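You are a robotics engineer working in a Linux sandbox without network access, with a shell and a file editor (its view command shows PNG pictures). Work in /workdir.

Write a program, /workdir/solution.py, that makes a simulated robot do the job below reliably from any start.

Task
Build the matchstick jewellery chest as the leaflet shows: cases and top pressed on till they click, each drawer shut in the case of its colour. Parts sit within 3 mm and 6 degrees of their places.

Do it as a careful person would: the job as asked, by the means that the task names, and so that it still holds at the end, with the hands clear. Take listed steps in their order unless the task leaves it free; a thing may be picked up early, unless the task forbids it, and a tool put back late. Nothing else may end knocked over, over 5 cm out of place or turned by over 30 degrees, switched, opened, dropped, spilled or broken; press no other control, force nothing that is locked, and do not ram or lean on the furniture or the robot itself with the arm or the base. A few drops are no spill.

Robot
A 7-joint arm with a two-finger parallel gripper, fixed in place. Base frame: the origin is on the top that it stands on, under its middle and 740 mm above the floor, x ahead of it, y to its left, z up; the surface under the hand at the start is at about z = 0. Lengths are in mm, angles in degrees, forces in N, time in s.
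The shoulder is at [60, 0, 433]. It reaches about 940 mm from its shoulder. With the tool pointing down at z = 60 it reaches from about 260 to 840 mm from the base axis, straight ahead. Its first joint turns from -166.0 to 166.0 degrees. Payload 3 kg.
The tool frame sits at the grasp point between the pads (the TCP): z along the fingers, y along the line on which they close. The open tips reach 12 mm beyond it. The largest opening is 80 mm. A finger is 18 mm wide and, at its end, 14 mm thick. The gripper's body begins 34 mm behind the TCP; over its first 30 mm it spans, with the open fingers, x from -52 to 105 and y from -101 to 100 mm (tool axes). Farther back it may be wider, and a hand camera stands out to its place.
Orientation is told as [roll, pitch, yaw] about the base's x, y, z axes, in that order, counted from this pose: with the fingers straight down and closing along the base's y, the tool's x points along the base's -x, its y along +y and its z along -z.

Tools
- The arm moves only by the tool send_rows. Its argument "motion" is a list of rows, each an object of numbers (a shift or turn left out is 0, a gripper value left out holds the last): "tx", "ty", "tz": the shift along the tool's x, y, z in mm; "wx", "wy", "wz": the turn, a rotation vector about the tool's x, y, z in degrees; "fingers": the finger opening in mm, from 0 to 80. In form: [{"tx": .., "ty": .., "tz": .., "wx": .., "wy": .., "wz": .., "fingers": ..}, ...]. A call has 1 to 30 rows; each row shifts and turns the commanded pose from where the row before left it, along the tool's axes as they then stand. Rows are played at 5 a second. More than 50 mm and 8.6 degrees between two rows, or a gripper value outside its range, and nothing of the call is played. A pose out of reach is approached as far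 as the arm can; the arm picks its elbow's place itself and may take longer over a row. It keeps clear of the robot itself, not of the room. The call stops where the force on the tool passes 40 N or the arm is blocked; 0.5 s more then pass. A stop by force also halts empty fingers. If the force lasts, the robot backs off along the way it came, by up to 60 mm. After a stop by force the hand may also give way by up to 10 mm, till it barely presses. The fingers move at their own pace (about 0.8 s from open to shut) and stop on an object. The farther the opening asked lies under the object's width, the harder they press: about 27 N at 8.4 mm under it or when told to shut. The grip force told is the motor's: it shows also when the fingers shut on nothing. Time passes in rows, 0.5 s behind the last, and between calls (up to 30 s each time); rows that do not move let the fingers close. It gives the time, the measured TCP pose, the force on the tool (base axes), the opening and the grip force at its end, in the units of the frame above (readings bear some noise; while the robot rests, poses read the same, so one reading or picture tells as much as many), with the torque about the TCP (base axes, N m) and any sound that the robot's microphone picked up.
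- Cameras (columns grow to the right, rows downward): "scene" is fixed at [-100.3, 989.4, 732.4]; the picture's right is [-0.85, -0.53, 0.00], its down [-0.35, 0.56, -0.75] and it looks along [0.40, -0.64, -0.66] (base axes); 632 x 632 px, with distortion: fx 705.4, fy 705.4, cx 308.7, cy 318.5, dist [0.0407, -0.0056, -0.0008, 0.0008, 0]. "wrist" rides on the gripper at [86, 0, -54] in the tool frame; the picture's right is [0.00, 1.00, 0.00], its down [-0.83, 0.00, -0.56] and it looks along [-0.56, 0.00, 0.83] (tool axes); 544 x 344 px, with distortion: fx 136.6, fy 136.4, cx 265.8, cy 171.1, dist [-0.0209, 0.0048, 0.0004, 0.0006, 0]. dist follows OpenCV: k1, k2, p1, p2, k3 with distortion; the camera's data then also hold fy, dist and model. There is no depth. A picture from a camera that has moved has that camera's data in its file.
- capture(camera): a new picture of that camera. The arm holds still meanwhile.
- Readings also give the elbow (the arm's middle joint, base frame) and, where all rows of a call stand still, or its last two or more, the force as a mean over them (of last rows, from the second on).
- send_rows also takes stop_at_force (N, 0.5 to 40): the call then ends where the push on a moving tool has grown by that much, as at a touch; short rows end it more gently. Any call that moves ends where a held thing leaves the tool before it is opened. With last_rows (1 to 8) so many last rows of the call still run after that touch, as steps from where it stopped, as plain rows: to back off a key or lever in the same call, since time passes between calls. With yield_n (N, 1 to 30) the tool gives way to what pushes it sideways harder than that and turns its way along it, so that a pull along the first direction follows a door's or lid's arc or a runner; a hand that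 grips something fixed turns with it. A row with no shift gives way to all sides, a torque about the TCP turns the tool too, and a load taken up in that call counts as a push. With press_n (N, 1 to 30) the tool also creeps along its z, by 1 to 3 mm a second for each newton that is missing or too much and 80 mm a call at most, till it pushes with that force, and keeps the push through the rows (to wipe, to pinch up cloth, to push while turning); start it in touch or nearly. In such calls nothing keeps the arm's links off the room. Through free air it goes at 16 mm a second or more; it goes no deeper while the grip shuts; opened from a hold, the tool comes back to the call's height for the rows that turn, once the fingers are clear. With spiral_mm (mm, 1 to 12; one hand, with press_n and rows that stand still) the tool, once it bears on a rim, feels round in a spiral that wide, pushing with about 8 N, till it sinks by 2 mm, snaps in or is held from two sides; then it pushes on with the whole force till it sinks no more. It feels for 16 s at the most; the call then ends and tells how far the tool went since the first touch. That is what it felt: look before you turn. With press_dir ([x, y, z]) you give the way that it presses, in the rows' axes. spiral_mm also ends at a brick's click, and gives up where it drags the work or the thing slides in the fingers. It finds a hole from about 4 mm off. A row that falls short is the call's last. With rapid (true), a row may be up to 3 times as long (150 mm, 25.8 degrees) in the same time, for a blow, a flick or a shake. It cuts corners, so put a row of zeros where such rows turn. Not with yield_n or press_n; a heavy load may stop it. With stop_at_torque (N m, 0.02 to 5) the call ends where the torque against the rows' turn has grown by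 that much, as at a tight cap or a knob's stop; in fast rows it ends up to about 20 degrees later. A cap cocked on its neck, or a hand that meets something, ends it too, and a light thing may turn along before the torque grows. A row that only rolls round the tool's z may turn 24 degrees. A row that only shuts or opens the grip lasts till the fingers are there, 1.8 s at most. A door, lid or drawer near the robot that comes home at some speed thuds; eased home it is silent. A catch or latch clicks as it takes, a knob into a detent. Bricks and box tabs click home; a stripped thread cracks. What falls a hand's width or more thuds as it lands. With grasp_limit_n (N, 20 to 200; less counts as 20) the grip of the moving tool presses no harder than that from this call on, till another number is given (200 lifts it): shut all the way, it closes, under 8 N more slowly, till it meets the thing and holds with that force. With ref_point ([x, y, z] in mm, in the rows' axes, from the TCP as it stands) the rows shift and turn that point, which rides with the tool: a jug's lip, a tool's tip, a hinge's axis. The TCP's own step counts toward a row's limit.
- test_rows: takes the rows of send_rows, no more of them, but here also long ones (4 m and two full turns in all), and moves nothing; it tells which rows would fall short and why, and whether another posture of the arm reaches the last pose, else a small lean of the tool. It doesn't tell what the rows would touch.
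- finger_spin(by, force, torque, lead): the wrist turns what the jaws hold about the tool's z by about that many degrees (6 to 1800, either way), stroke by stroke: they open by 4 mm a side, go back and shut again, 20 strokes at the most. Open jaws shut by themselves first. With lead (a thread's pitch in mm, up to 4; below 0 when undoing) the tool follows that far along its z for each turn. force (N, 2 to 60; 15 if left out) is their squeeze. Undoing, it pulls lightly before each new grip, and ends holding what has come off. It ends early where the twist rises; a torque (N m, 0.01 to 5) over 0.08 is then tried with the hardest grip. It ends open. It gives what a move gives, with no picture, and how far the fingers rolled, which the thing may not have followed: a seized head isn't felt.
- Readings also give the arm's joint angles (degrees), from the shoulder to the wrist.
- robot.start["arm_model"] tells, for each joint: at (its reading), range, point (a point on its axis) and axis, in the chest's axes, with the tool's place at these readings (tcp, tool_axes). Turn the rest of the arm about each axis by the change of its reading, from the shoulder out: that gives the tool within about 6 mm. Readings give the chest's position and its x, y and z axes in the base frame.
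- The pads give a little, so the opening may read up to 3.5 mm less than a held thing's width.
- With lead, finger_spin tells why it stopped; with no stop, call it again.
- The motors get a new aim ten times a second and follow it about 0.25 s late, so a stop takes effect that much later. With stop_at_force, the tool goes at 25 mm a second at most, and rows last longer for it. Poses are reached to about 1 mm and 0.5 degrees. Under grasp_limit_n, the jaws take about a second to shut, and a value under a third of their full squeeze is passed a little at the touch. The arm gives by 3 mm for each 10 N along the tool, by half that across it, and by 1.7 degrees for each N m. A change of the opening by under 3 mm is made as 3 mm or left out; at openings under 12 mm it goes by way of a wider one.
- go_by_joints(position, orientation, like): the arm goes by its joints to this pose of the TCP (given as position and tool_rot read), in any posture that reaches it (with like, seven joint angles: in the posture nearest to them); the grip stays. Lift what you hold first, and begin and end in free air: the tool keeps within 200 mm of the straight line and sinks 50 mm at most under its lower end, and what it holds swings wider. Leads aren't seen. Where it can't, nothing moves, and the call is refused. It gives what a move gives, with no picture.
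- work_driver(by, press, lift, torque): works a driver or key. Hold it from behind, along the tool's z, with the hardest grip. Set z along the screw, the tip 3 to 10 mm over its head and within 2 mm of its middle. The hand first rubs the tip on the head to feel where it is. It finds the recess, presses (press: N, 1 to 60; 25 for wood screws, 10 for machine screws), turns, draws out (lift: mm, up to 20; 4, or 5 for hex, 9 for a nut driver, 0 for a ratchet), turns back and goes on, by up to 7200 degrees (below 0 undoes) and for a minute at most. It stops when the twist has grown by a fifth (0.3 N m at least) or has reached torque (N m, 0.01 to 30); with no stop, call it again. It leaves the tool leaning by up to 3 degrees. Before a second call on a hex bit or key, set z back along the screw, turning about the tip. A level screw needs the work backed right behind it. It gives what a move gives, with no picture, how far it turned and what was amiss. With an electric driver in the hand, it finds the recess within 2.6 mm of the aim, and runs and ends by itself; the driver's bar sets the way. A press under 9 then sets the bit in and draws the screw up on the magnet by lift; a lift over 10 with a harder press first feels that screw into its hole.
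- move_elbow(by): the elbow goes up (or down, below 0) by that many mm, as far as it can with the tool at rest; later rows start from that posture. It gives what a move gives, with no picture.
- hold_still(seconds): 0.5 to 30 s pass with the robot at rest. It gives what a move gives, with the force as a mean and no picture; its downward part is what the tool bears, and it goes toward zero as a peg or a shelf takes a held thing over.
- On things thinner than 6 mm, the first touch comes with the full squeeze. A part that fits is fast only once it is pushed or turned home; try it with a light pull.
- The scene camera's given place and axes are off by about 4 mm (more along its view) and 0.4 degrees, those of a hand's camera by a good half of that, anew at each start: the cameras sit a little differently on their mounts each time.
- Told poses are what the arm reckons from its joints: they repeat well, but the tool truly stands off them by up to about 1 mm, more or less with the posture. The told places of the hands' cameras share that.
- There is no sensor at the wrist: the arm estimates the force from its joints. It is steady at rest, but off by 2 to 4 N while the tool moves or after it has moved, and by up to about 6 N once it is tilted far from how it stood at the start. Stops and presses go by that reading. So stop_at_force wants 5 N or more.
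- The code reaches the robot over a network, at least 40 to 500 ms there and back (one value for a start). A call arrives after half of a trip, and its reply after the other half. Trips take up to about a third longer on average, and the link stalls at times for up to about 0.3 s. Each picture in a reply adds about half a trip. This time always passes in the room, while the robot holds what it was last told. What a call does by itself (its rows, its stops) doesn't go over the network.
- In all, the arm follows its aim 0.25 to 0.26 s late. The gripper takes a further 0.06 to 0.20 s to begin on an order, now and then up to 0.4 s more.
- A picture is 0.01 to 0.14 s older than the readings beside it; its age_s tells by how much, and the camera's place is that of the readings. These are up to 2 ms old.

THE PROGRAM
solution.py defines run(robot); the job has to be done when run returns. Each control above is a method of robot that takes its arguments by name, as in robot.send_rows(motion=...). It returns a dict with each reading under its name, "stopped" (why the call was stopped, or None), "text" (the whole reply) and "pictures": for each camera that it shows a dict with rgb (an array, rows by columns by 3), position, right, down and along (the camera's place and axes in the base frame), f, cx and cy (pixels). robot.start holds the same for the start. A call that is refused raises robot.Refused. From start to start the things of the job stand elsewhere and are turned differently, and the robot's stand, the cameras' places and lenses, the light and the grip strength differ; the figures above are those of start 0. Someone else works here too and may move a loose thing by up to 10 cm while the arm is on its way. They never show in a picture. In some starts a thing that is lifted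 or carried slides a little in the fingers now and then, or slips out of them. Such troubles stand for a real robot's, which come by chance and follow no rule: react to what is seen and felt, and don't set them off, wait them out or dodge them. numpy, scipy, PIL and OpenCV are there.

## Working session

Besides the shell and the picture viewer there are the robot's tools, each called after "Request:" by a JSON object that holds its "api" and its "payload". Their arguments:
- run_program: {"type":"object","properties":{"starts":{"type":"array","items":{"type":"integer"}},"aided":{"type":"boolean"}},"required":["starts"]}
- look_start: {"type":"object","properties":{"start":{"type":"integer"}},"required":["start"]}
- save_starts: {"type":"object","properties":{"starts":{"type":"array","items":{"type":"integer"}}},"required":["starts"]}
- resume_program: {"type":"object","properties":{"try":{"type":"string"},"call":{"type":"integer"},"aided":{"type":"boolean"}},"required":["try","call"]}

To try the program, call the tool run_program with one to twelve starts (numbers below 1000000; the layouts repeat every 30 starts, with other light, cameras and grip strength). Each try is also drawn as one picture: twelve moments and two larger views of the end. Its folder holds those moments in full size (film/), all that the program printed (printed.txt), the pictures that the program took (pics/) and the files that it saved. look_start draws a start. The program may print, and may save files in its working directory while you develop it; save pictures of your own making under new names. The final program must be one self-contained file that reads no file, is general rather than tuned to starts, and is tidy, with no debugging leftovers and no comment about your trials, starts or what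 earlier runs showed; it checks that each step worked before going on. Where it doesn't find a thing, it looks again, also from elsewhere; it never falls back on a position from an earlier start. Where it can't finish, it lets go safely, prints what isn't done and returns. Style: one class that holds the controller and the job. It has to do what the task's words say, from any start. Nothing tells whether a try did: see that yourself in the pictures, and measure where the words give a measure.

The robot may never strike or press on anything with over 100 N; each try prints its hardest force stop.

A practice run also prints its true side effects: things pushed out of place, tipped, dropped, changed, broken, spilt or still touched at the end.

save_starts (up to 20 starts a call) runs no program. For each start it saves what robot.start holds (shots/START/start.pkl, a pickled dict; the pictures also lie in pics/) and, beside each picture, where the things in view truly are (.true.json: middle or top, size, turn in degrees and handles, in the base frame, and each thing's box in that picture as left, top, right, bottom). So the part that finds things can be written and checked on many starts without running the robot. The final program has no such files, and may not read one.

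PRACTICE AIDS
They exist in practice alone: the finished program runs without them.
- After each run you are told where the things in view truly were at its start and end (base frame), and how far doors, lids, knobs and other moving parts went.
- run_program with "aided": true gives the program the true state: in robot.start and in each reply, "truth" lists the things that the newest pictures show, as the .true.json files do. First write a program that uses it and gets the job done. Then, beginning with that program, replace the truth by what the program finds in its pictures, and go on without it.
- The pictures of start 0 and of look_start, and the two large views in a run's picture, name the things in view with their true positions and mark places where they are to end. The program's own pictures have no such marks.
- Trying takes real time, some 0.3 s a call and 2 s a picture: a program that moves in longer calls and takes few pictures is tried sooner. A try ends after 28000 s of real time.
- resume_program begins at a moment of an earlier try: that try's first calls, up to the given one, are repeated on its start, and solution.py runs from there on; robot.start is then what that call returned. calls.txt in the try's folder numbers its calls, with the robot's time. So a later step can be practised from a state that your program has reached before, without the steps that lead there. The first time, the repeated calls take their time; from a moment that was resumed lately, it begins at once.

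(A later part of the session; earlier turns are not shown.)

```bash
cd /workdir/dev/v2; sed -n 1,420p job.py
```

```text
HERE = np.eye(4)
BOARD_TOP = 27
SEATS = {'foot': frame()}
SEATS.update({c + ' case': frame((0, 0, 14.2 + 30 * k)) for k, c in enumerate(COLOURS)})
SEATS['top'] = frame((0, 0, 134.2))
SEATS.update({c + ' drawer': frame((-2.5, 0, 21.4 + 30 * k)) for k, c in enumerate(COLOURS)})
SEATS.update({'mirror': frame((19.8, 0, 141.8)), 'left cone': frame((-11.4, 27, 149)),
              'right cone': frame((-11.4, -27, 149))})
BOUNDS = {'foot': ((-45, 45), (-52, 52), (0, 18)), 'case': ((-29, 29), (-29, 29), (0, 34)),
          'top': ((-29, 29), (-42, 42), (0, 25)), 'drawer': ((-40, 26), (-23, 23), (0, 19)),
          'mirror': ((-3, 3), (-28, 28), (0, 66)), 'cone': ((-8.5, 8.5), (-8.5, 8.5), (0, 35))}
WIDTHS = {'case': 58, 'top': 58, 'drawer': 46, 'mirror': 56, 'cone': 17}
CLICKING = ('case', 'top')
DEPTHS = {'case': 4, 'top': 4, 'mirror': 7, 'cone': 10}
TUMBLES = {'case': ((90, 0), (-90, 0), (180, 0), (0, 90)), 'top': ((180, 0),), 'drawer': ((-90, 0), (180, 0), (0, 90)),
           'mirror': ((90, 0), (-90, 0)), 'cone': ((90, 0), (104, 0))}
GRIPS = {'case': (0, {0: 0, 180: 1}, {(0, 0, 21): 0, (-10, 0, 21): 1, (10, 0, 21): 1}),
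         'top': (0, {90: 0, -90: 0}, {(0, 0, 7): 0, (0, -14, 7): 1, (0, 14, 7): 1, (0, -28, 7): 2, (0, 28, 7): 2}),
         'drawer': (0, {0: 0, 180: 0}, {(-2, 0, 10): 0, (-13, 0, 10): 0.5, (9, 0, 10): 0.5}),
         'mirror': (15, {0: 0, 180: 2}, {(0, 0, 42): 0, (0, 0, 55): 1}),
         'cone': (40, {180: 0}, {(-1.5, 0, 6): 0})}
FRONTS = {'case': (-29, (2.5, 4.5, 16, 19, 22), 90), 'mirror': (-3, (55, 58, 35, 40, 45), 180)}
DRAWER_GRIP = tool((-25, 0, 16.5), 180, 60)
HAND = [box((-21, 21), (-101, 101), (-100, -34)), box((-54, -20), (-17, 17), (-84, -46)),
        box((-13.5, 13.5), (-22, 22), (-13, 13), frame((92, 0, -64.5), pitch=-34)),
        box((20, 95), (-12, 12), (-125, -72)), box((-50, 50), (-92, 50), (-160, -100)),
        box((-58, 58), (-58, 58), (-265, -150))]
CAMERA = np.array([86, 0, -54])


def kind(name):
    return name.split()[-1]


def corners(name, pose):
    return moved(pose, MODELS[name]['edges'][:, 0])


def resting(name, pitch=0, roll=0):
    """The part lying on level 0 with the given tilts, its middle over the origin."""
    pose = frame(pitch=pitch, roll=roll)
    return shifted(pose, -np.r_[moved(pose, MODELS[name]['middle'])[:2], corners(name, pose)[:, 2].min()])


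def twins(name, pose, yaws=range(0, 360, 30)):
    return [pose @ frame(yaw=yaw) for yaw in yaws] if kind(name) == 'cone' else [pose]


def room_for(name, pose, boxes):
    return gaps(*box(*BOUNDS[kind(name)], pose), *map(np.array, zip(*boxes))).min()


def tilt(pose):
    return np.degrees(np.arccos(np.clip(pose[2, 2], -1, 1)))


def apart(a, b):
    return norm(a[:3, 3] - b[:3, 3]) + norm(turn_between(a, b))


def front_shade(view, name, pose):
    """Brightness of the middle of a part's front over that of its rim: low at an opening or glass, 0.8 if unseen."""
    origin, (x, heights, _) = view['place'][:3, 3], FRONTS[kind(name)]
    points = moved(pose, np.array(list(itertools.product([x], range(-18, 19, 3), heights))))
    rays, distance, pixels = unit(points - origin), norm(points - origin, axis=1), project(view, points)
    if ((rays @ pose[:3, 0] < distance / 750) | (cast(view['others'], origin, rays)[0] < distance) | ~within(view, pixels)).any():
        return 0.8
    shades = cv2.remap(view['rgb'], pixels[None].astype(np.float32), None, cv2.INTER_LINEAR).reshape(-1, 5, 3) + 5
    return shades[:, 2:].mean() / shades[:, :2].mean()


def facing(views, name, pose):
    """An upright case or mirror, turned if the pictures show that its front is on another side."""
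    if kind(name) not in FRONTS or tilt(pose) > 45:
        return pose
    turns = [pose @ frame(yaw=yaw) for yaw in range(0, 360, FRONTS[kind(name)][2])]
    return min(turns, key=lambda turn: sum(front_shade(view, name, turn) for view in views))


def spot_board(view, places, support, rough=None):
    """The board's pose, found by the foot in its cleats at one of the places, or None."""
    nest = MODELS['nest']
    seeds = spread_over(colourful(view, places, 15), [HERE], 15)
    nests = [search(view, nest, pose, pose, (4, 4, 0, 0, 0, 5), 7, 2)['pose'] for pose in hunt(view, nest, seeds, 5, 6)]
    poses = [pose @ frame(yaw=yaw) for pose in nests for yaw in (0, 90, 180, 270)]
    fits = [search(view, MODELS['bench'], pose, pose, (6, 6, 6, 0.5, 0.5, 2), 10, 2)
            for pose in poses if rough is None or norm(turn_between(pose, rough)) < 20]
    poses = [fit['pose'] for fit in sorted(fits, key=score) if fit['support'] > support]
    return frame((*poses[-1][:2, 3], BOARD_TOP), heading(poses[-1])) if poses else None


def fingertips(pose, opening):
    """The height of the lowest point of the fingers."""
    return moved(pose, np.array(list(itertools.product((-9, 9), (-opening / 2 - 14, opening / 2 + 14), (12,)))))[:, 2].min()


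class ChestBuilder:
    def __init__(self, robot):
        self.robot = robot
        self.random = np.random.default_rng(0)
        self.loose, self.lost = {}, {}
        self.built = ['foot']
        self.foot = self.board = self.holder = None
        self.held = self.in_hand = None
        self.clicked = False
        self.failed_grips = []
        self.shoulder = np.add(robot.start['chest position'], robot.start['arm_model']['point'][1])
        self.note(robot.start)
        self.aim = self.pose
        self.mount = inv(self.pose) @ develop(robot.start['pictures']['wrist'])['place']

    # ---- the arm

    def note(self, reply):
        roll, pitch, yaw = reply['tool_rot']
        self.pose = tool(reply['position'], yaw, pitch, roll)
        self.force = np.array(reply['ft_force'])
        self.opening = reply['opening']
        self.joints = np.array(reply['joint angles'])
        return reply

    def play(self, rows, **options):
        for first in range(0, len(rows), 30):
            reply = self.note(self.robot.send_rows(motion=rows[first:first + 30], **options))
            self.clicked |= 'snap' in reply['text']
            cut_short = reply['stopped'] or 'out of reach' in reply['text']
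            if cut_short:
                self.aim = self.pose
            if self.held and self.opening < WIDTHS[kind(self.held)] - 4:
                raise RuntimeError(f'the {self.held} slipped out of the fingers')
            if cut_short:
                raise RuntimeError('the arm was stopped on its way')
        return reply

    def follow(self, legs, **options):
        """Moves through free air along legs of poses, the first of which is where the arm is aimed now."""
        rows = [row for poses in legs for row in rows_through(poses) + [{}]]
        self.aim = legs[-1][-1]
        reply = self.play(rows + [{}], **options)
        self.aim = blend(self.aim, self.pose, [0.3 if apart(self.aim, self.pose) < 3 else 1])[0]
        return reply

    def move(self, goal, step=15, **options):
        count = max(1, norm(goal[:3, 3] - self.aim[:3, 3]) / step, norm(turn_between(self.aim, goal)) / 8)
        return self.follow([blend(self.aim, goal, np.linspace(0, 1, int(np.ceil(count)) + 1))], **options)

    def settle(self, goal, within=0.45):
        for _ in range(3):
            self.move(goal, 6)
            if np.abs(goal - self.pose)[:3, 3].max() < within and norm(turn_between(self.pose, goal)) < 0.5:
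                break

    def nudge(self, by):
        """Shifts the aim a little, also against something in the way."""
        start, self.aim = self.aim, shifted(self.aim, by)
        return self.play(rows_through([start, self.aim]))

    def fingers(self, opening):
        return self.play([{'fingers': float(opening)}])

    def wrists(self, poses):
        axis = poses[:, :3, 2]
        flange = poses[:, :3, 3] - 207 * axis
        side = self.shoulder + (0, 0, 290) + (flange - self.shoulder) * (0.3, 0.3, 0) - flange
        return flange + 88 * unit(side - axis * (side * axis).sum(1, keepdims=True))

    def stretch(self, poses):
        return norm(self.wrists(poses) - self.shoulder, axis=1)

    def angles(self, pose):
        """Yaw, pitch and roll, and how far the yaw lies from the middle of the wrist's range."""
        turn = pose @ DOWN
        yaw, pitch, roll = np.degrees(np.arctan2([turn[1, 0], -turn[2, 0], turn[2, 1]], [turn[0, 0], norm(turn[2, 1:3]), turn[2, 2]]))
        x, y, _ = pose[:3, 3] - 207 * pose[:3, 2] - self.shoulder
        middle = np.degrees(np.arctan2(y, x)) + 45
        wound = (yaw - middle + 180) % 360 - 180
        return middle + wound, pitch, roll, abs(wound)

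    # ---- keeping clear

    def places(self):
        return {**self.loose, **{name: self.foot @ SEATS[name] for name in self.built}}

    def boxes(self, skip=None):
        bounds = {**BOUNDS, 'top': (*BOUNDS['top'][:2], (0, 15))} if 'top' in self.built else BOUNDS
        return [box(*bounds[kind(name)], pose) for name, pose in self.places().items() if name != skip]

    def obstacles(self, skip=None):
        board = self.board
        fixed = [box((-120, 180), (-340, 340), (-60, 0), board), box((-2000, 2000), (-2000, 2000), (-90, -27), board),
                 box((-57, 57), (-64, 64), (0, 10), board),
                 box((0, 60), (-400, 400), (0, 400), board @ frame((197, 0, -27), pitch=36)),
                 box((-200, 152), (-133, 218), (0, 103))]
        if self.holder is not None and skip != 'mirror':
            fixed.append(box((-10, 10), (-34, 34), (0, 10), self.holder))
        return fixed + self.boxes(skip)

    def clearance(self, poses, obstacles, opening, load=()):
        """For each pose and obstacle, the gap to the hand and its load, up to 20 mm."""
        solids = HAND + list(load)
        for side, (z, thick) in itertools.product((-1, 1), (((-4, 12), 15), ((-12, -4), 21), ((-34, -12), 27))):
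            solids.append(box((-9, 9), (side * opening / 2, side * (opening / 2 + thick)), z))
        wrists = np.tile(np.eye(4), (len(poses), 1, 1, 1))
        wrists[:, 0, :3, 3] = self.wrists(poses)
        mine = np.concatenate([poses[:, None] @ np.array([s[0] for s in solids]), wrists], 1)
        halves = np.array([s[1] for s in solids] + [(58, 58, 58)])
        others, sizes = (np.array(column) for column in zip(*obstacles))
        inside = np.einsum('psok,okl->psol', mine[:, :, None, :3, 3] - others[:, :3, 3], others[:, :3, :3])
        result = (np.abs(inside) - sizes).max(-1) - norm(halves, axis=1)[:, None]
        p, s, o = np.nonzero(result < 20)
        result[p, s, o] = gaps(mine[p, s], halves[s], others[o], sizes[o])
        return np.minimum(result.min(1), 20)

    def comfort(self, poses, opening, skip=None):
        """How well hand and arm fit at these poses: under 0 they do not, 1 is ample."""
        poses = np.array(poses)
        free, stretch = self.clearance(poses, self.obstacles(skip), opening).min(0), self.stretch(poses)
        _, pitch, _, wound = self.angles(poses[0])
        return min(1, free[:2].min() - 0.3, (free[2:].min() - 1.5) / 4, (stretch.min() - 230) / 50,
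                   (714 - stretch.max()) / 8, (155 - wound) / 10, (86 - abs(pitch)) / 4)

    @staticmethod
    def poses_of(states):
        poses = np.tile(np.eye(4), (len(states), 1, 1))
        poses[:, :3, 3] = states[:, :3]
        poses[:, :3, :3] = Rotation.from_euler('ZYX', states[:, 3:], degrees=True).as_matrix()
        return poses @ DOWN

    def sweep(self, a, b, step=25, turn=8):
        count = max(1, norm((b - a)[:3]) / step, np.abs(b - a)[3:].sum() / turn)
        return self.poses_of(np.linspace(a, b, int(np.ceil(count)) + 1))

    def plan(self, goal, room, sway, flare):
        """A low, short way to goal as a list of states: x, y, z, yaw, pitch, roll."""
        ends = np.array([self.aim, goal])
        first, last = (np.r_[pose[:3, 3], self.angles(pose)[:3]] for pose in ends)
        obstacles = self.obstacles() + [box((-120, 180), (-340, 340), (0, 55 if self.lost else 22), self.board)]
        load = [box(*BOUNDS[kind(self.held)], self.in_hand)] if self.held else []
        end_gaps, end_stretch = self.clearance(ends, obstacles, self.opening, load), self.stretch(ends)

        def free(poses):
            away, stretch = norm(poses[:, None, :3, 3] - ends[:, :3, 3], axis=2), self.stretch(poses)
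            wanted = np.minimum(15, (end_gaps - 1.5 + flare * away[..., None]).min(1))
            return ((stretch > np.minimum(room, (end_stretch - 15 + 0.1 * away).min(1))) & (stretch < 716)
                    & (self.clearance(poses, obstacles, self.opening, load) > wanted).all(1))

        def passable(a, b):
            return free(self.sweep(a, b, 12, 5)).all()

        if passable(first, last):
            return [first, last]
        draw = self.random
        spread = moved(self.board, draw.uniform((-170, -340, 40), (180, 340, 330), (5000, 3)))
        turns = first[3:] + np.clip(draw.uniform(-0.2, 1.2, (5000, 1)), 0, 1) * (last - first)[3:]
        turns += draw.normal(0, (sway, sway / 2, 0), turns.shape)
        near = [end + draw.normal(0, reach, (150, 6)) * (1, 1, 1, sway / 60, sway / 120, 0)
                for end in (first, last) for reach in (15, 40)]
        states = np.concatenate([np.c_[spread, turns], *near])
        states = np.r_[[first, last], states[free(self.poses_of(states))]]
        lengths, neighbours = cKDTree(states).query(states, min(24, len(states)))
        i, j = np.repeat(np.arange(len(states)), neighbours.shape[1]), neighbours.ravel()
        u, v, z = moved(inv(self.board), states[:, :3]).T
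        toll = 1 + bool(self.held) * (np.abs(z) / 100 + 2 * ((u < -90) | (u > 150) | (np.abs(v) > 310)))
        costs = 1 + lengths.ravel() * (toll[i] + toll[j])
        for _ in range(80):
            graph = csr_matrix((costs, (i, j)), (len(states), len(states)))
            previous = dijkstra(graph, directed=False, indices=1, return_predecessors=True)[1]
            if previous[0] < 0:
                return None
            way = [0]
            while way[-1] != 1:
                way.append(previous[way[-1]])
            blocked = [(a, b) for a, b in zip(way, way[1:]) if not passable(states[a], states[b])]
            for a, b in blocked:
                costs[(i == a) & (j == b) | (i == b) & (j == a)] = np.inf
            if not blocked:
                route = [0]
                while route[-1] != 1:
                    route.append(next(k for k in way[::-1] if passable(states[route[-1]], states[k])))
                return list(states[route])
        return None

    def travel(self, goal):
        """Goes to goal round everything that is known, and tells whether there was a way."""
        for limits in ((290, 0, 0.3), (290, 15, 0.2), (290, 25, 0.1), (330, 30, 0.1), (270, 40, 0.05), (250, 50, 0)):
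            route = self.plan(goal, *limits)
            if route is None:
                continue
            legs = list(zip(route, route[1:]))
            trial = [row for a, b in legs for row in rows_through(self.sweep(a, b, 150, 30))]
            if 'fall short' not in self.robot.test_rows(motion=trial[:30])['text']:
                self.follow([self.sweep(a, b) for a, b in legs])
                if abs(self.joints[2]) > 12:
                    self.note(self.robot.move_elbow(by=300))
                    self.aim = self.pose
                return True
        return False

    # ---- seeing

    def picture(self):
        self.note(self.robot.hold_still(seconds=0.5))
        view = develop(self.robot.capture(camera='wrist')['pictures']['wrist'])
        return {**view, 'hand': self.pose, 'place': self.pose @ self.mount, 'fingers': (hand(self.opening), self.pose)}

    def setting(self, view, *names):
        """The view, told of all known bodies but those named."""
        places = {**self.places(), 'cleats': self.board, 'holder': self.holder}
        if self.held:
            places[self.held] = view['hand'] @ self.in_hand
        others = [(MODELS[name], pose) for name, pose in places.items() if pose is not None and name not in names]
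        others.append(view['fingers'])
        return among(view, others + [(MODELS['board'], self.board)] * ('board' not in names), others)

    def find_board(self):
        """Finds the board roughly, with the arm drawn back and aside where that is needed to see it."""
        places = np.mgrid[-900:900:10, -900:900:10, BOARD_TOP:BOARD_TOP + 1].reshape(3, -1).T
        bearing = np.degrees(np.arctan2(self.pose[1, 3], self.pose[0, 3]))
        for turn, camera in itertools.product((None, 0, -25, 25), ('scene', 'wrist')):
            if turn is not None:
                self.move(frame(yaw=bearing + turn) @ tool((400, 0, 420), 0, -20))
            view = among(develop(self.robot.capture(camera=camera)['pictures'][camera]), [])
            self.board = self.foot = spot_board(view, places[norm(places, axis=1) < 900], 0.45)
            if self.board is not None:
                return
        raise RuntimeError('the work board is not in sight')

    def calibrate(self):
        """Finds the board exactly, and how the hand's camera sits on its mount."""
        views, found = [], False
        for yaw, pitch, x, z in ((0, 0, -20, 130), (-30, 25, 20, 90), (45, 0, 0, 85), (120, 0, 0, 85), (180, 45, 0, 85)):
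            if self.travel(self.board @ tool((x, 0, z), yaw, pitch)):
                view = self.picture()
                views.append(among(view, [view['fingers']]))
                if not found:
                    near = moved(self.board, np.mgrid[-48:49:6, -48:49:6, 0:1].reshape(3, -1).T)
                    board = spot_board(views[-1], near, 0.35, self.board)
                    found = board is not None
                    self.board = self.foot = board if found else self.board
        fit = refine(views, MODELS['bench'], self.board, self.board, (4, 4, 0.7, 0, 0, 1), self.board, (8, 6, 4, 3, 2, 2),
                     mount=(2.5, 2.5, 2.5, 0.3, 0.3, 0.3))
        if len(views) < 3 or fit['support'] < 0.25:
            raise RuntimeError('the foot is not seen clearly')
        self.board = self.foot = fit['pose']
        self.mount = fit['mount'] @ self.mount
        return [{**view, 'place': view['hand'] @ self.mount} for view in views[::-1]]

    def plain(self, view, name, pose):
        """Whether the picture would show the part well if it lay at pose."""
        origin, points = view['place'][:3, 3], corners(name, pose)
        distance = norm(points - origin, axis=1)
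        unhidden = cast(view['others'], origin, unit(points - origin))[0] > distance - 8
        return (unhidden & within(view, project(view, points), 6) & (distance < 330)).mean() > 0.8

    def locate(self, views, name, pose):
        """Fits a resting part to the first picture, then to all that show it; gives a rating (0 for none) and the pose."""
        model = MODELS[name]
        level = frame(moved(pose, model['middle']), heading(pose))
        spread = (3, 3, 0.3, 0, 0, 0 if kind(name) == 'cone' and tilt(pose) < 45 else 5)
        pose = search(views[0], model, pose, level, spread, 7, 2)['pose']
        views = views[:1] + [view for view in views[1:] if self.plain(view, name, pose)]
        pose = facing(views, name, pose)
        fit = refine(views, model, pose, level, spread, pose, (4, 3, 2))
        looks = {other: np.mean([resemblance(view, MODELS[other], fit['pose'][None]) for view in views])
                 for other in SEATS if kind(other) == kind(name)}
        rating = looks[name] + fit['support']
        likely = looks[name] >= max(0.55, *looks.values()) and rating > (0.88 if name in ('top', 'mirror') else 0.98)
        return rating * likely, fit['pose']

    def candidates(self, view, name, tumbled):
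        rests = [resting(name, *tilts) for tilts in ((0, 0), *TUMBLES[kind(name)] * tumbled)]
        grid = np.mgrid[-330:180:6, -540:540:6, 0:1].reshape(3, -1).T
        on_board = (np.abs(grid - (30, 0, 0)) < (150, 340, 1)).all(1)
        grid[~on_board, 2] = -BOARD_TOP
        places = moved(self.board, grid[on_board | tumbled])
        places = places[norm(places[:, :2] - view['place'][:2, 3], axis=1) < 1.2 * (view['place'][2, 3] - BOARD_TOP)]
        seeds = np.concatenate([spread_over(colourful(view, places + rise, 7) - rise, [rest], 15) for rest in rests
                                for rise in [moved(rest, MODELS[name]['middle'])]])
        poses = hunt(view, MODELS[name], seeds, 3, 4)
        if kind(name) == 'case':
            poses = [min((pose @ frame(yaw=yaw) for yaw in (0, 90, 180, 270)[:4 if tilt(pose) < 45 else 1]),
                         key=lambda pose: norm(turn_between(pose, self.lost[name]))) for pose in poses]
        if kind(name) in ('mirror', 'top'):
            poses += [pose @ frame(yaw=180) for pose in poses[:1] if tilt(pose) < 45]
        return [pose for k, pose in enumerate(poses) if all(apart(pose, other) > 8 for other in poses[:k])]

    def find(self, views, names, tumbled=False):
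        """Looks for missing parts in the first picture, and takes the finds that all pictures bear out best."""
        names = [name for name in names if name in self.lost]
        views = [self.setting(view) for view in views if names]
        finds = [(*self.locate(views, name, pose), name) for name in names for pose in self.candidates(views[0], name, tumbled)]
        for rating, pose, name in sorted(finds, key=lambda find: -find[0]):
            if rating and name in self.lost and room_for(name, pose, self.boxes()) > -5:
                self.loose[name] = pose
                del self.lost[name]
                if name == 'mirror' and self.holder is None:
                    self.holder = pose

    def survey(self, view):
        """Checks that the loose parts which the picture shows still lie where they did."""
        for name, pose in list(self.loose.items()):
            near = self.setting(view, name)
            if self.plain(near, name, pose) and resemblance(near, MODELS[name], pose[None])[0] < 0.49:
                self.lost[name] = self.loose.pop(name)

    def look_down_on(self, spot):
        poses = [tool((0, 0, 0), heading(self.board) + yaw, pitch) for yaw in (0, 180, 90, -90) for pitch in (14, 0)]
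        poses.sort(key=lambda pose: abs(self.angles(shifted(pose, spot))[0] - self.angles(self.pose)[0]))
        for height, pose in itertools.product((190, 250, 330), poses):
            pose = shifted(pose, np.r_[spot[:2], BOARD_TOP + height] - pose[:3, :3] @ CAMERA)
            if self.comfort([pose], self.opening + 25) > 0.9 and self.travel(pose):
                return self.picture()
        return None

    def look_for(self, names, tumbled=True):
        """Looks from one place after another until the named parts are found."""
        spots = [(70, 0), (130, -260), (-60, -230), (-40, 260), (120, 200), (-70, 0), (30, -130), (30, 130)]
        if tumbled:
            spots += [(-210, v) for v in (0, 220, -220)] + [(30, 430), (30, -430)]
        spots = list(moved(self.board, np.c_[spots, np.zeros(len(spots))]))
```

```bash
cd /workdir/dev/v2; sed -n 420,810p job.py
```

```text
        spots = list(moved(self.board, np.c_[spots, np.zeros(len(spots))]))
        if tumbled and names[0] in self.lost:
            last = self.lost[names[0]][:3, 3]
            spots = sorted([last] + spots, key=lambda spot: norm((spot - last)[:2]))
        views = []
        for spot in spots:
            view = self.look_down_on(spot) if self.lost.keys() & names else None
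            if view:
                views = [view, *views[:3]]
                self.survey(view)
                self.find(views, names, tumbled)

    def take_stock(self, views):
        """Finds all parts on the board, the cones last as bits of the others may look like them."""
        for v in (-220, 220):
            view = self.look_down_on(moved(self.board, np.array([30, v, 0])))
            views = [view] + views if view else views
        for names in (list(SEATS)[1:-2], list(SEATS)[-2:]):
            for first in range(len(views)):
                self.find(views[first:] + views[:first], names)
            self.look_for(names, tumbled=False)

    def see_held(self, view):
        """Finds how the held part sits in the fingers, and tells whether it has neither slid nor swung."""
        view, model = self.setting(view, self.held), MODELS[self.held]
        about, pose = frame(self.pose[:3, 3], heading(self.pose)), self.pose @ self.in_hand
        askew = np.degrees(np.arccos(min(1, np.abs(self.in_hand[1, :3]).max())))
        side, roll = 0.3 + askew / 10, 0.2 + askew / 3
        fit = search(view, model, pose, about, (0.6, side, 0.3, roll, 0.4, 0.3), 5, 2)
        slid = search(view, model, pose, about, (3, side, 6, roll, 8, 0.3), 20, 8)
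        if apart(slid['pose'], fit['pose']) > 3 or slid['support'] < 0.3:
            slid = max(slid, search(view, model, slid['pose'], about, (3, side, 4, roll, 6, 0.3), 12, 8), key=score)
        if slid['score'] > max(1.1 * fit['score'], fit['score'] + 1) and (kind(self.held) != 'cone' or slid['support'] > 0.5):
            fit = slid
        self.in_hand = inv(self.pose) @ fit['pose']
        return apart(fit['pose'], pose) < 2.5

    def see_chest(self, view):
        """Finds the chest in its cleats, and gives its pose, which is not kept if it leans."""
        names = [name for name in self.built if kind(name) in ('foot', 'case', 'top')]
        view, model = self.setting(view, *names), joined(*((MODELS[name], SEATS[name]) for name in names))
        level = frame((*self.foot[:2, 3], self.board[2, 3]), heading(self.foot))
        upright = search(view, model, level, level, (1, 1, 0.4, 0.08, 0.08, 1), 6, 2)
        leaning = search(view, model, level, level, (2, 2, 2, 2, 3, 2), 14, 3)
        if leaning['score'] > 1.15 * upright['score'] + 2:
            return leaning['pose']
        self.foot = upright['pose']
        return self.foot

    def see_both(self):
        """Looks at the held part and the chest; tells whether the one sits as it did and the other stands upright."""
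        view = self.picture()
        steady = self.see_held(view)
        return tilt(self.see_chest(view)) < 1 and steady

    def see_placed(self, name):
        """Where a part that was put on the chest lies, counted from its seat, or None if it is not seen there."""
        view = self.picture()
        seat = self.see_chest(view) @ SEATS[name]
        view, model = self.setting(view, name), MODELS[name]
        if kind(name) == 'drawer':
            model = shape(model['solids'][-1])
            knob = max((seat @ frame((x, 0, 0)) for x in range(-30, 2)), key=lambda pose: vividness(view, model, pose))
            fit = refine([view], model, knob, seat, (1.5, 0.5, 0.3, 0, 0, 0), knob)
        else:
            fit = search(view, model, seat, seat, (1.5, 1.5, 1, 0, 0, 0) if kind(name) == 'cone' else (1, 1, 2, 1, 1, 1), 12, 4)
        if fit['support'] < 0.15 or resemblance(view, model, fit['pose'][None])[0] < 0.3:
            return None
        return inv(seat) @ fit['pose']

    # ---- taking and putting down

    @staticmethod
    def span(name):
        return WIDTHS[kind(name)] + 13

    def hover(self, name, pose, grasp):
        return shifted(grasp, (0, 0, corners(name, pose)[:, 2].max() + 9 - fingertips(grasp, self.span(name))))

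    def fits_at(self, name, pose, grasp):
        return self.comfort(blend(grasp, self.hover(name, pose, grasp), (0, 0.33, 0.67, 1)), self.span(name), name)

    def fits_seat(self, name, grip):
        seat = self.foot @ SEATS[name]
        if kind(name) == 'drawer':
            return self.comfort([seat @ frame((x, 0, 0)) @ grip for x in (-24, -50, -75)], self.span(name), name)
        return self.comfort([shifted(seat @ grip, (0, 0, z)) for z in (0, 25)], self.span(name), name)

    def grips(self, name, pose):
        """Ways to hold the part where it lies, as (cost, pose, grip), with the grip in the part's frame."""
        ideal, yaws, anchors = GRIPS[kind(name)]
        heights = corners(name, pose)[:, 2]
        lowest = heights.min() + (1.5 if np.ptp(heights) < 10 else 3)
        for twin, yaw, anchor, pitch in itertools.product(twins(name, pose), yaws, anchors, range(-180, 180, 10)):
            for lean in (0, 7, -7, 13, -13) if kind(name) == 'case' else (0,):
                grasp = twin @ tool(anchor, yaw, ideal + pitch, lean)
                if -grasp[2, 2] > 0.5 and abs(grasp[2, 1]) < 0.3:
                    grasp[2, 3] += max(0, lowest - fingertips(grasp, self.span(name)))
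                    yield abs(pitch) / 25 + yaws[yaw] + anchors[anchor] + abs(lean) / 3, twin, inv(twin) @ grasp

    def choose_grip(self, name, usable, options=None):
        """The best way to take a loose part with a grip that usable rates above 0."""
        best, least = None, np.inf
        for cost, pose, grip in sorted(options or self.grips(name, self.loose[name]), key=lambda option: option[0]):
            if cost >= least:
                break
            cost += 3 * sum(apart(pose @ grip, failed) < 15 for failed in self.failed_grips)
            cost += abs(self.angles(pose @ grip)[3]) / 400
            comfort = self.fits_at(name, pose, pose @ grip)
            comfort = min(comfort, usable(grip)) if comfort > 0 else 0
            if comfort > 0 and cost + 3 * (1 - comfort) < least:
                best, least = (pose, grip), cost + 3 * (1 - comfort)
        return best

    def final_grip(self, name):
        options = None
        if kind(name) == 'drawer':
            if tilt(self.loose[name]) > 10:
                return None
            options = [(0, self.loose[name], DRAWER_GRIP)]
        return self.choose_grip(name, lambda grip: self.fits_seat(name, grip), options)

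    def take(self, name, expected, grip, just_seen):
        """Takes the part with this grip. Gives False if a closer look or the fingers show that it lies otherwise."""
        self.loose[name] = expected
        if not self.travel(self.hover(name, expected, expected @ grip)):
            self.failed_grips.append(expected @ grip)
            return False
        self.fingers(self.span(name))
        view = self.picture()
        rating, pose = self.locate([self.setting(view, name)], name, expected)
        if rating:
            self.loose[name] = pose
        elif not just_seen:
            self.lost[name] = self.loose.pop(name)
        self.survey(view)
        self.find([view], self.lost)
        pose = self.loose.get(name)
        if pose is None or apart(pose, expected) > 12 or self.fits_at(name, pose, pose @ grip) <= 0:
            return False
        grasp = pose @ grip
        hover = self.hover(name, pose, grasp)
        self.failed_grips.append(grasp)
        self.move(hover)
        self.lost[name] = self.loose.pop(name)
        self.move(shifted(grasp, (0, 0, 3)), 5, stop_at_force=9)
        self.settle(grasp, 0.6)
        self.fingers(0)
        if abs(self.opening - WIDTHS[kind(name)]) > 3.5:
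            self.fingers(self.span(name))
            self.move(hover, 5)
            return False
        self.failed_grips.pop()
        del self.lost[name]
        self.held, self.in_hand = name, shifted(inv(grip), (inv(self.pose) @ grasp)[:3, 3] * (1, 0, 1))
        self.clicked = False
        self.move(hover, 5)
        return True

    def holding_at(self, place):
        return place @ inv(self.in_hand)

    def let_go(self):
        name, self.held = self.held, None
        self.fingers(self.span(name))

    def free_place(self, name, grip):
        """A free place on the board to stand the part on with this grip, and to take it from for its seat."""
        final = DRAWER_GRIP if kind(name) == 'drawer' else min(self.grips(name, HERE), key=lambda option: option[0])[2]
        for u, v in itertools.product((-66, 0, 70), (150, 190, 230, 270, -150, -210, -270)):
            place = self.board @ frame((u, v, 0))
            if (room_for(name, place, self.obstacles(name)[2:]) > 15
                    and min(self.fits_at(name, place, place @ grip), self.fits_at(name, place, place @ final)) > 0.7):
                return place
        return None

    def put_down(self):
        name = self.held
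        for _ in range(4):
            place = self.free_place(name, inv(self.in_hand))
            if place is None or not self.travel(self.hover(name, place, self.holding_at(place))):
                break
            view = self.picture()
            steady = self.see_held(view)
            self.survey(view)
            self.find([view], self.lost)
            again = self.free_place(name, inv(self.in_hand))
            if again is not None and apart(again, place) < 1:
                self.move(shifted(self.holding_at(place), (0, 0, 2 if steady else 4)), 6)
                self.move(shifted(self.holding_at(place), (0, 0, -0.5)), 2)
                self.loose[name] = place
                self.let_go()
                self.move(self.hover(name, place, self.pose))
                return
        raise RuntimeError(f'no room to put the {name} down')

    def fetch(self, name):
        """Gets the part into the hand, held as its seat needs it."""
        for _ in range(8):
            missed = name in self.lost
            self.look_for([name])
            if name in self.lost:
                raise RuntimeError(f'the {name} is not in sight')
            final = self.final_grip(name)
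            choice = final or self.choose_grip(name, lambda grip: self.free_place(name, grip) is not None)
            if not choice:
                break
            if self.take(name, *choice, missed):
                if final:
                    return
                self.put_down()
        raise RuntimeError(f'no way to take the {name}')

    # ---- the job

    def line_up(self, name, offset):
        """Brings the held part to an offset from its seat, till a new look agrees."""
        for _ in range(4):
            if self.fits_seat(name, inv(self.in_hand)) <= 0:
                break
            self.settle(self.holding_at(self.foot @ SEATS[name] @ frame(offset)))
            if self.clicked or self.see_both():
                return
        raise RuntimeError(f'the {name} cannot be lined up with its seat')

    def bring(self, name, offset):
        if not self.travel(self.holding_at(self.foot @ SEATS[name] @ frame(offset))):
            raise RuntimeError(f'no way to the seat of the {name}')
        self.see_both()

    def push_down(self, force, free):
        """Lowers the tool till something clicks or it bears force more than free."""
        for _ in range(24):
            if self.clicked or self.force[2] - free > force:
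                break
            self.nudge((0, 0, -1.5))

    def lower_in(self, name):
        """Feels the held part into its seat, and presses a case or the top home."""
        depth = DEPTHS[kind(name)]
        self.bring(name, (0, 0, depth + 22))
        step = 0.8 if name == 'mirror' else 1.4
        for x, y in ((0, 0), (0, 0), (1, 0), (-1, 0), (0, 1), (0, -1), (2, 0), (-2, 0), (1, 1), (-1, -1), (1, -1), (-1, 1)):
            self.line_up(name, (0, 0, depth + 4))
            goal = self.holding_at(self.foot @ SEATS[name] @ frame((step * x, step * y, 0)))
            if not self.clicked:
                self.settle(shifted(goal, (0, 0, depth + 1.5)))
            free = self.force[2]
            self.push_down(7, free)
            if self.clicked or self.pose[2, 3] - goal[2, 3] < 0.6 * depth:
                self.push_down(21 if kind(name) in CLICKING else 0, free)
                self.nudge((0, 0, self.pose[2, 3] - self.aim[2, 3]))
                return
            self.move(shifted(self.pose, (0, 0, 4)), 4)
        raise RuntimeError(f'the {name} does not find its seat')

    def press_home(self, name):
        """Presses on the middle of a part with shut fingers."""
        over = self.foot @ SEATS[name] @ tool((0, 0, 54), heading(self.pose) - heading(self.foot))
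        self.move(over)
        self.fingers(0)
        self.move(shifted(over, (0, 0, -3 if kind(name) == 'case' else -22)), 6)
        self.push_down(32, self.force[2])
        self.move(over, 6)
        self.fingers(self.span(name))

    def leave_on_seat(self, name):
        self.let_go()
        self.built.append(name)
        self.move(self.hover(name, self.foot @ SEATS[name], self.pose), 8)

    def put_on(self, name):
        if name not in self.built:
            self.fetch(name)
            self.lower_in(name)
            self.leave_on_seat(name)
        offset = self.see_placed(name)
        if not self.clicked and (offset is None or norm(offset[:3, 3]) > 3):
            self.built.remove(name)
            self.lost[name] = self.foot @ SEATS[name]
            raise RuntimeError(f'the {name} is not on its seat')
        if not self.clicked and kind(name) in CLICKING:
            self.press_home(name)
            if not self.clicked:
                raise RuntimeError(f'the {name} does not click')

    def shut(self, name):
        """Pushes a drawer by its knob till it is seen shut."""
        def knob(x, z=9.5):
            return self.foot @ SEATS[name] @ tool((x, 0, z), 180, 60)

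        self.fingers(0)
        for stop in (-53.5, -52.5, -51.5):
            self.move(knob(-78), 10)
            self.move(knob(stop - 4), 3)
            self.settle(knob(stop))
            self.move(knob(-78, 15), 10)
            offset = self.see_placed(name)
            if offset is not None and offset[0, 3] > -1.3:
                return
        raise RuntimeError(f'the {name} does not shut')

    def feed(self, name, offset):
        """Moves the held drawer on to an offset from its seat, and tells whether it got there or pushed the chest."""
        self.move(self.holding_at(self.foot @ SEATS[name] @ frame(offset)), 2)
        view = self.picture()
        steady = self.see_held(view)
        reached = inv(self.see_chest(view) @ SEATS[name]) @ self.pose @ self.in_hand
        return steady and reached[0, 3] > offset[0] - 2.3

    def slide_in(self, name):
        self.fetch(name)
        self.bring(name, (-72, 0, 8))
        for y, z in ((0, 1.3), (0, 1.3), (0, 0.7), (0, 1.9), (0.8, 1.3), (-0.8, 1.3), (0, 2.5)):
            self.line_up(name, (-56.5, y, z))
            self.settle(self.holding_at(self.foot @ SEATS[name] @ frame((-55, y, z))), 0.35)
            if self.feed(name, (-46.5, y, z)) and self.feed(name, (-40, y, z)):
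                break
            self.draw_out(name)
            self.see_both()
        else:
            raise RuntimeError(f'the {name} does not go into its case')
        self.move(self.holding_at(self.foot @ SEATS[name] @ frame((-20, 0, 1))), 3)
        self.let_go()
        self.built.append(name)
        self.move(self.foot @ SEATS[name] @ tool((-78, 0, 12), 180, 60), 10)

    def put_in(self, name):
        if name not in self.built:
            self.slide_in(name)
        self.shut(name)

    def draw_out(self, name):
        depth = (inv(self.foot @ SEATS[name]) @ self.pose @ self.in_hand)[0, 3]
        self.move(shifted(self.pose, self.foot[:3, 0] * (-62 - depth)), 3)

    def recover(self):
        """Gets the hand free after something went wrong."""
        self.note(self.robot.hold_still(seconds=1))
        self.aim, name = self.pose, self.held
        if name and self.opening < WIDTHS[kind(name)] - 4:
            self.lost[name], self.held = self.pose @ self.in_hand, None
        if not self.held:
            self.fingers(min(80, self.opening + 13))
            self.move(shifted(self.pose, (0, 0, 35)), 8)
        elif self.clicked:
            self.leave_on_seat(name)
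        else:
            at_seat = norm((self.holding_at(self.foot @ SEATS[name]) - self.pose)[:3, 3]) < 60
            if at_seat and kind(name) == 'drawer':
                self.draw_out(name)
            else:
                self.move(shifted(self.pose, (0, 0, 20)), 5)
            self.put_down()

    def fit_part(self, name):
        for _ in range(5):
            try:
                return self.put_in(name) if kind(name) == 'drawer' else self.put_on(name)
            except RuntimeError as trouble:
                print(f'Trying again, as {trouble}.')
                self.recover()
        raise RuntimeError(f'the {name} could not be fitted')

    def withdraw(self):
        """Sets down what is still held on whatever lies under it, and lifts the hand clear."""
        with contextlib.suppress(RuntimeError, self.robot.Refused):
            if self.held:
                self.move(shifted(self.pose, (0, 0, -self.pose[2, 3])), 5, stop_at_force=7)
        with contextlib.suppress(RuntimeError, self.robot.Refused):
            if self.held:
                self.let_go()
            self.move(shifted(self.pose, (0, 0, 60)))

    def build(self):
        to_do = list(SEATS)[1:]
        try:
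            self.find_board()
            self.lost = dict.fromkeys(to_do, self.board)
            self.take_stock(self.calibrate())
            while to_do:
                self.fit_part(to_do[0])
                del to_do[0]
            print('The chest is built.')
        except (RuntimeError, self.robot.Refused) as trouble:
            print(f'Stopped, as {trouble}. Not done: {", ".join(to_do)}.')
        self.withdraw()
```

Request:
{"api": "resume_program", "payload": {"try": "031_start1", "call": 420, "aided": true}}

```text
start 1: the program ran to its end; ended at 745 s after 130 calls; force stops 0; side effects: chest mirror is still touched; picture: runs/032_start1/film.png
truly, at the start (base frame, mm): red little drawer middle [359.0, -34.0, 36.0], turned -135.0 degrees; green little drawer middle [360.0, 107.0, 36.0], turned -135.0 degrees; blue little drawer middle [289.0, 36.0, 36.0], turned -135.0 degrees; yellow little drawer middle [430.0, 36.0, 36.0], turned -135.0 degrees; little mirror middle [604.0, 68.0, 60.0], turned -135.0 degrees; ring cone middle [424.0, -106.0, 45.0], turned -135.0 degrees; ring cone middle [385.0, -145.0, 45.0], turned -135.0 degrees; red drawer case middle [666.0, 401.0, 44.0], turned -135.0 degrees; green drawer case middle [673.0, 225.0, 44.0], turned -135.0 degrees; blue drawer case middle [581.0, 317.0, 44.0], turned -135.0 degrees; yellow drawer case middle [758.0, 310.0, 44.0], turned -135.0 degrees; chest top middle [488.0, -43.0, 40.0], turned -135.0 degrees; jewellery chest leaflet middle [747.0, -15.0, 133.0], turned -137.0 degrees; chest foot middle [503.0, 168.0, 36.0], turned -135.0 degrees; drawer work board middle [525.0, 147.0, 19.0], turned -135.0 degrees
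truly, at the end (base frame, mm): red little drawer middle [498.0, 174.0, 58.0], turned -135.0 degrees; green little drawer middle [498.0, 174.0, 88.0], turned -135.0 degrees; blue little drawer middle [498.0, 174.0, 118.0], turned -135.0 degrees; yellow little drawer middle [498.0, 174.0, 148.0], turned -135.0 degrees; little mirror middle [519.0, 152.0, 214.0], turned -136.0 degrees; ring cone middle [424.0, -106.0, 45.0], turned -135.0 degrees; ring cone middle [385.0, -145.0, 45.0], turned -135.0 degrees; red drawer case middle [504.0, 168.0, 58.0], turned -135.0 degrees; green drawer case middle [504.0, 168.0, 88.0], turned -135.0 degrees; blue drawer case middle [504.0, 168.0, 118.0], turned -135.0 degrees; yellow drawer case middle [504.0, 168.0, 148.0], turned -135.0 degrees; chest top middle [504.0, 168.0, 174.0], turned -135.0 degrees; chest foot middle [504.0, 168.0, 36.0], turned -135.0 degrees; drawer work board middle [525.0, 147.0, 19.0], turned -135.0 degrees; jewellery chest leaflet middle [747.0, -15.0, 133.0], turned -137.0 degrees
```

```bash
cd /workdir; cat runs/032_start1/log.txt | cut -c1-200; cat dev/v2/spy.py; cat dev/lg.sh
```

```text
  chest -1 [ 0.1  0.7 -0.3 -0.7] 34.3/0.37 35.4/0.37 
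  chest -1 [ 0.   0.6 -0.3 -0.6] 27.0/0.33 29.6/0.34 
-1.2 0 IN  [-1.6   0.05  0.15] [-0.6, -0.2, 7.2] [-0.6, 0.1, 2.4]
-0.6 0 IN  [-0.35  0.35  0.22] [-0.8, 0.6, 7.2] [-1.0, 0.1, 2.5]
0 0 IN  [0.1  0.07 0.25] [-0.0, -0.1, 7.4] [-0.3, 0.1, 2.7]
0.6 0 out [ 0.3   0.01 -0.1 ] [0.8, 0.0, 8.1] [1.0, 0.0, 8.0]
-1.2 -1 IN  [-1.51 -0.94 -0.15] [-1.2, -0.8, 7.2] [-1.2, -0.6, 3.0]
-0.6 -1 IN  [-1.02 -1.43 -0.08] [-1.2, -1.2, 7.6] [-0.9, -0.8, 3.2]
0 -1 out [ 0.46 -0.84 -0.1 ] [0.7, -0.7, 7.8] [0.4, -0.2, 7.0]
0.6 -1 IN  [ 0.68 -1.62 -0.07] [0.2, -0.4, 7.4] [0.3, -1.0, 2.6]
-1.2 -2 IN  [-1.3  -1.72  0.4 ] [-1.1, -1.8, 7.6] [-1.2, -1.4, 2.9]
-0.6 -2 out [-0.02 -1.91 -0.1 ] [-0.2, -1.5, 7.3] [0.0, -1.1, 6.9]
0 -2 out [ 0.12 -1.77 -0.1 ] [-0.0, -1.6, 7.3] [0.3, -1.0, 7.0]
0.6 -2 out [ 0.47 -1.48 -0.1 ] [0.4, -1.6, 7.6] [0.5, -0.9, 7.4]
roll -1.8 IN  [-1.81  3.11  0.37] [-1.8, 2.9, 10.0] [-1.3, 2.8, 5.6]
roll -1.2 IN  [-1.38  2.62  0.4 ] [-1.3, 3.0, 10.1] [-0.9, 2.5, 5.7]
roll -0.6 IN  [-0.42  2.56 -0.1 ] [-0.6, 2.2, 9.3] [-0.5, 2.4, 5.4]
roll 0 IN  [ 0.07  2.78 -0.1 ] [0.1, 2.8, 10.1] [0.5, 1.9, 5.7]
roll 0.6 out [ 0.84  2.72 -0.02] [1.1, 2.5, 10.8] [1.6, 2.5, 10.6]
roll 1.2 out [ 1.05  2.57 -0.07] [1.5, 2.6, 10.6] [1.9, 2.6, 10.3]


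import pickle, traceback, time
LOG = open('log.txt', 'w')
np.set_printoptions(suppress=True, precision=1, linewidth=200)
def log(*a):
    LOG.write(' '.join(str(x) for x in a) + '\n'); LOG.flush()
print = lambda *a: log('PRINT', *a)
KNOWN = ('time_s','position','tool_rot','ft_force','torque','opening','gripper_force','joint angles','elbow','joints allow','chest','mean force')
def extra(r): return [l for l in r['text'].split('\n') if not l.startswith(KNOWN)]
TRUE = {'foot': 'chest foot', 'top': 'chest top', 'mirror': 'little mirror', 'left cone': 'ring cone', 'right cone': 'ring cone'}
for c in COLOURS:
    TRUE[c + ' case'] = c + ' drawer case'; TRUE[c + ' drawer'] = c + ' little drawer'
def vec(T): return np.r_[T[:3, 3], turn_between(np.eye(4), T)]
class Spy:
    Refused = property(lambda s: s.r.Refused)
    def __init__(s, robot): s.r = robot; s.start = robot.start; s.n = 0; s.truth = robot.start.get('truth', []); s.t = 0; s.shot = None
    def __getattr__(s, k):
        f = getattr(s.r, k)
        def g(**kw):
            r = f(**kw); s.n += 1; s.t = r.get('time_s', s.t)
            if r.get('truth') is not None: s.truth = r['truth']
            e = extra(r)
            if k == 'capture': s.shot = r['pictures'][kw['camera']]
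            elif k == 'test_rows':
                if 'fall short' in r['text']: log('  #%d test' % s.n, r['text'][:150].replace('\n', ' '))
            elif e and k != 'hold_still' and not (k == 'move_elbow' and 'out of reach' in e[0]) and e != ['heard: snap']: log('  #%d %.0fs' % (s.n, s.t), k, r['position'], r['ft_force'], r['opening'], e)
            return r
        return g
_search = search
FITS = []; DRIFT = []
def search(*a, **k):
    f = _search(*a, **k); FITS.append(f); return f
class Logged(ChestBuilder):
    nsnap = 0
    def state(self): return {k: (dict(v) if isinstance(v, dict) else list(v) if isinstance(v, list) else v) for k, v in self.__dict__.items() if k not in ('robot', 'random')}
    def picture(self):
        import inspect
        p0 = self.pose; v = super().picture(); DRIFT.append(norm((p0 - self.pose)[:3, 3])); st = [f.function for f in inspect.stack()[1:7]]
        tag = next((f for f in st if f in ('calibrate', 'look_down_on', 'take', 'put_down', 'see_placed', 'line_up', 'bring', 'feed', 'slide_in')), st[0])
        c = dict(self.robot.shot); c['png'] = cv2.imencode('.png', c.pop('rgb'))[1].tobytes()
        pickle.dump(dict(self.state(), cam=c, truth=self.robot.truth, tag=tag, call=self.robot.n), open('snap_%03d_wrist_%s.pkl' % (self.nsnap, tag), 'wb')); self.nsnap += 1
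        return v
    def err(self, name, pose):
        ts = [t for t in self.robot.truth if t['name'] == TRUE[name]]
        if not ts: return ''
        c = moved(pose, np.array(BOUNDS[kind(name)]).mean(1)); t = min(ts, key=lambda t: norm(c - t['centre']))
        d = (c - t['centre']) @ self.board[:3, :3]; a = 0 if kind(name) == 'cone' else (heading(pose) - t['yaw'] - 90 + 180) % 360 - 180
        bad = norm(d) > 2.6 or abs(a) > 2.5 or abs(tilt(pose) - t['tilt']) > 2.5
        return ('BAD' if bad else 'err') + ' %s a%.0f t%.0f/%d' % (d, a, tilt(pose), t['tilt'])
    def calibrate(self):
        r = super().calibrate(); log('mount', self.mount[:3, 3].round(2).tolist(), 'board', self.board[:3, 3], '%.2f' % heading(self.board), self.err('foot', self.foot)); return r
    def find(self, views, names, tumbled=False):
        t = time.process_time(); before = list(self.lost); super().find(views, names, tumbled); t = time.process_time() - t
        for name in before:
            if name in self.loose:
                e = self.err(name, self.loose[name])
                if len(before) < 3 or e.startswith('BAD'): log('  FOUND', self.nsnap - 1, name, vec(inv(self.board) @ self.loose[name]), e, '%.0fs' % t)
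        if set(names) & set(self.lost) and len(self.lost) < 4 and self.built[1:]: log('  missing', self.nsnap - 1, list(self.lost), '%.0fs' % t)
    def locate(self, views, name, pose):
        r = super().locate(views, name, pose); self.last_best = (r[0], FITS[-1]['support']); return r
    def survey(self, view):
        import inspect
        before = set(self.loose); super().survey(view); f = inspect.stack()[1]
        if f.function == 'take':
            n = f.frame.f_locals['name']; log(' hover', self.nsnap - 1, n, '%.2f/%.2f' % self.last_best, n in self.loose and self.err(n, self.loose[n]))
        for n in before - set(self.loose): log('  GONE', self.nsnap - 1, n, self.err(n, self.lost[n]))
    def see_held(self, view):
        FITS.clear(); old = self.in_hand; r = super().see_held(view); about = frame(self.pose[:3, 3], heading(self.pose))
        d = vec(inv(about) @ self.pose @ self.in_hand @ inv(old) @ inv(self.pose) @ about)
        log('  held' if r else '  SLID', self.nsnap - 1, d[[0, 1, 2, 4]], ' '.join('%.1f/%.2f' % (f['score'], f['support']) for f in FITS), self.err(self.held, self.pose @ self.in_hand)); return r
    def see_chest(self, view):
        FITS.clear(); old = self.foot; r = super().see_chest(view)
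        log('  LEANS %.1f' % tilt(r) if r is not self.foot else '  chest', self.nsnap - 1, vec(inv(self.board) @ r)[[0, 1, 2, 5]], ' '.join('%.1f/%.2f' % (f['score'], f['support']) for f in FITS), self.err('foot', r) if r is not self.foot else ''); return r
    def feed(self, name, offset):
        f0 = self.force; r = super().feed(name, offset); log('  fed' if r else '  JAM', offset, vec(inv(self.foot @ SEATS[name]) @ self.pose @ self.in_hand)[:3], (self.force - f0) @ self.foot[:3, :3]); return r
    def see_placed(self, name):
        r = super().see_placed(name); log('PLACED', name, self.nsnap - 1, r is not None and vec(r), self.err(name, self.foot @ SEATS[name]), '#%d t%.0f' % (self.robot.n, self.robot.t)); return r
    def push_down(self, force, free):
        super().push_down(force, free); r = self.clicked
        if self.held: log('  pushed', r, vec(inv(self.foot @ SEATS[self.held]) @ self.pose @ self.in_hand)[:3], '%.0fN' % (self.force[2] - free))
        else: log('  PRESSED', r, '%.0fN' % (self.force[2] - free))
        return r
    def take(self, name, *choice):
        log('take', name, choice[1][:3, 3], np.array(self.angles(choice[0] @ choice[1])) - (heading(self.board), 0, 0, 0), '#%d t%.0f' % (self.robot.n, self.robot.t)); return super().take(name, *choice)
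    def travel(self, goal):
        t = time.process_time(); r = super().travel(goal); t = time.process_time() - t
        if t > 4 or abs(self.joints[2]) > 40 or not r: log('  travel', r, '%.1fs' % t, vec(inv(self.board) @ goal)[:3], self.joints.round())
        return r
def run(robot):
    try: Logged(Spy(robot)).build(); log('END cpu %.0f drift %.2f %.2f' % (time.process_time(), np.median(DRIFT or [0]), max(DRIFT or [0])))
    except Exception: log(traceback.format_exc())
#!/bin/bash
for d in /workdir/runs/$1_${2:-*}; do echo == $(basename $d); grep -v -E "^  (held|chest|fed|pushed True)|^ hover.* (err|BAD \[[-0-9. ]*\] a-?[01] t0/0)|^take|^PLACED.*(err|BAD)|^  FOUND [0-9] |^mount|test would|^  pushed False \[[-0-9. ]* -?[012]\.[0-9]? *\] " $d/log.txt | cut -c1-150 | head -${3:-30}; done
```

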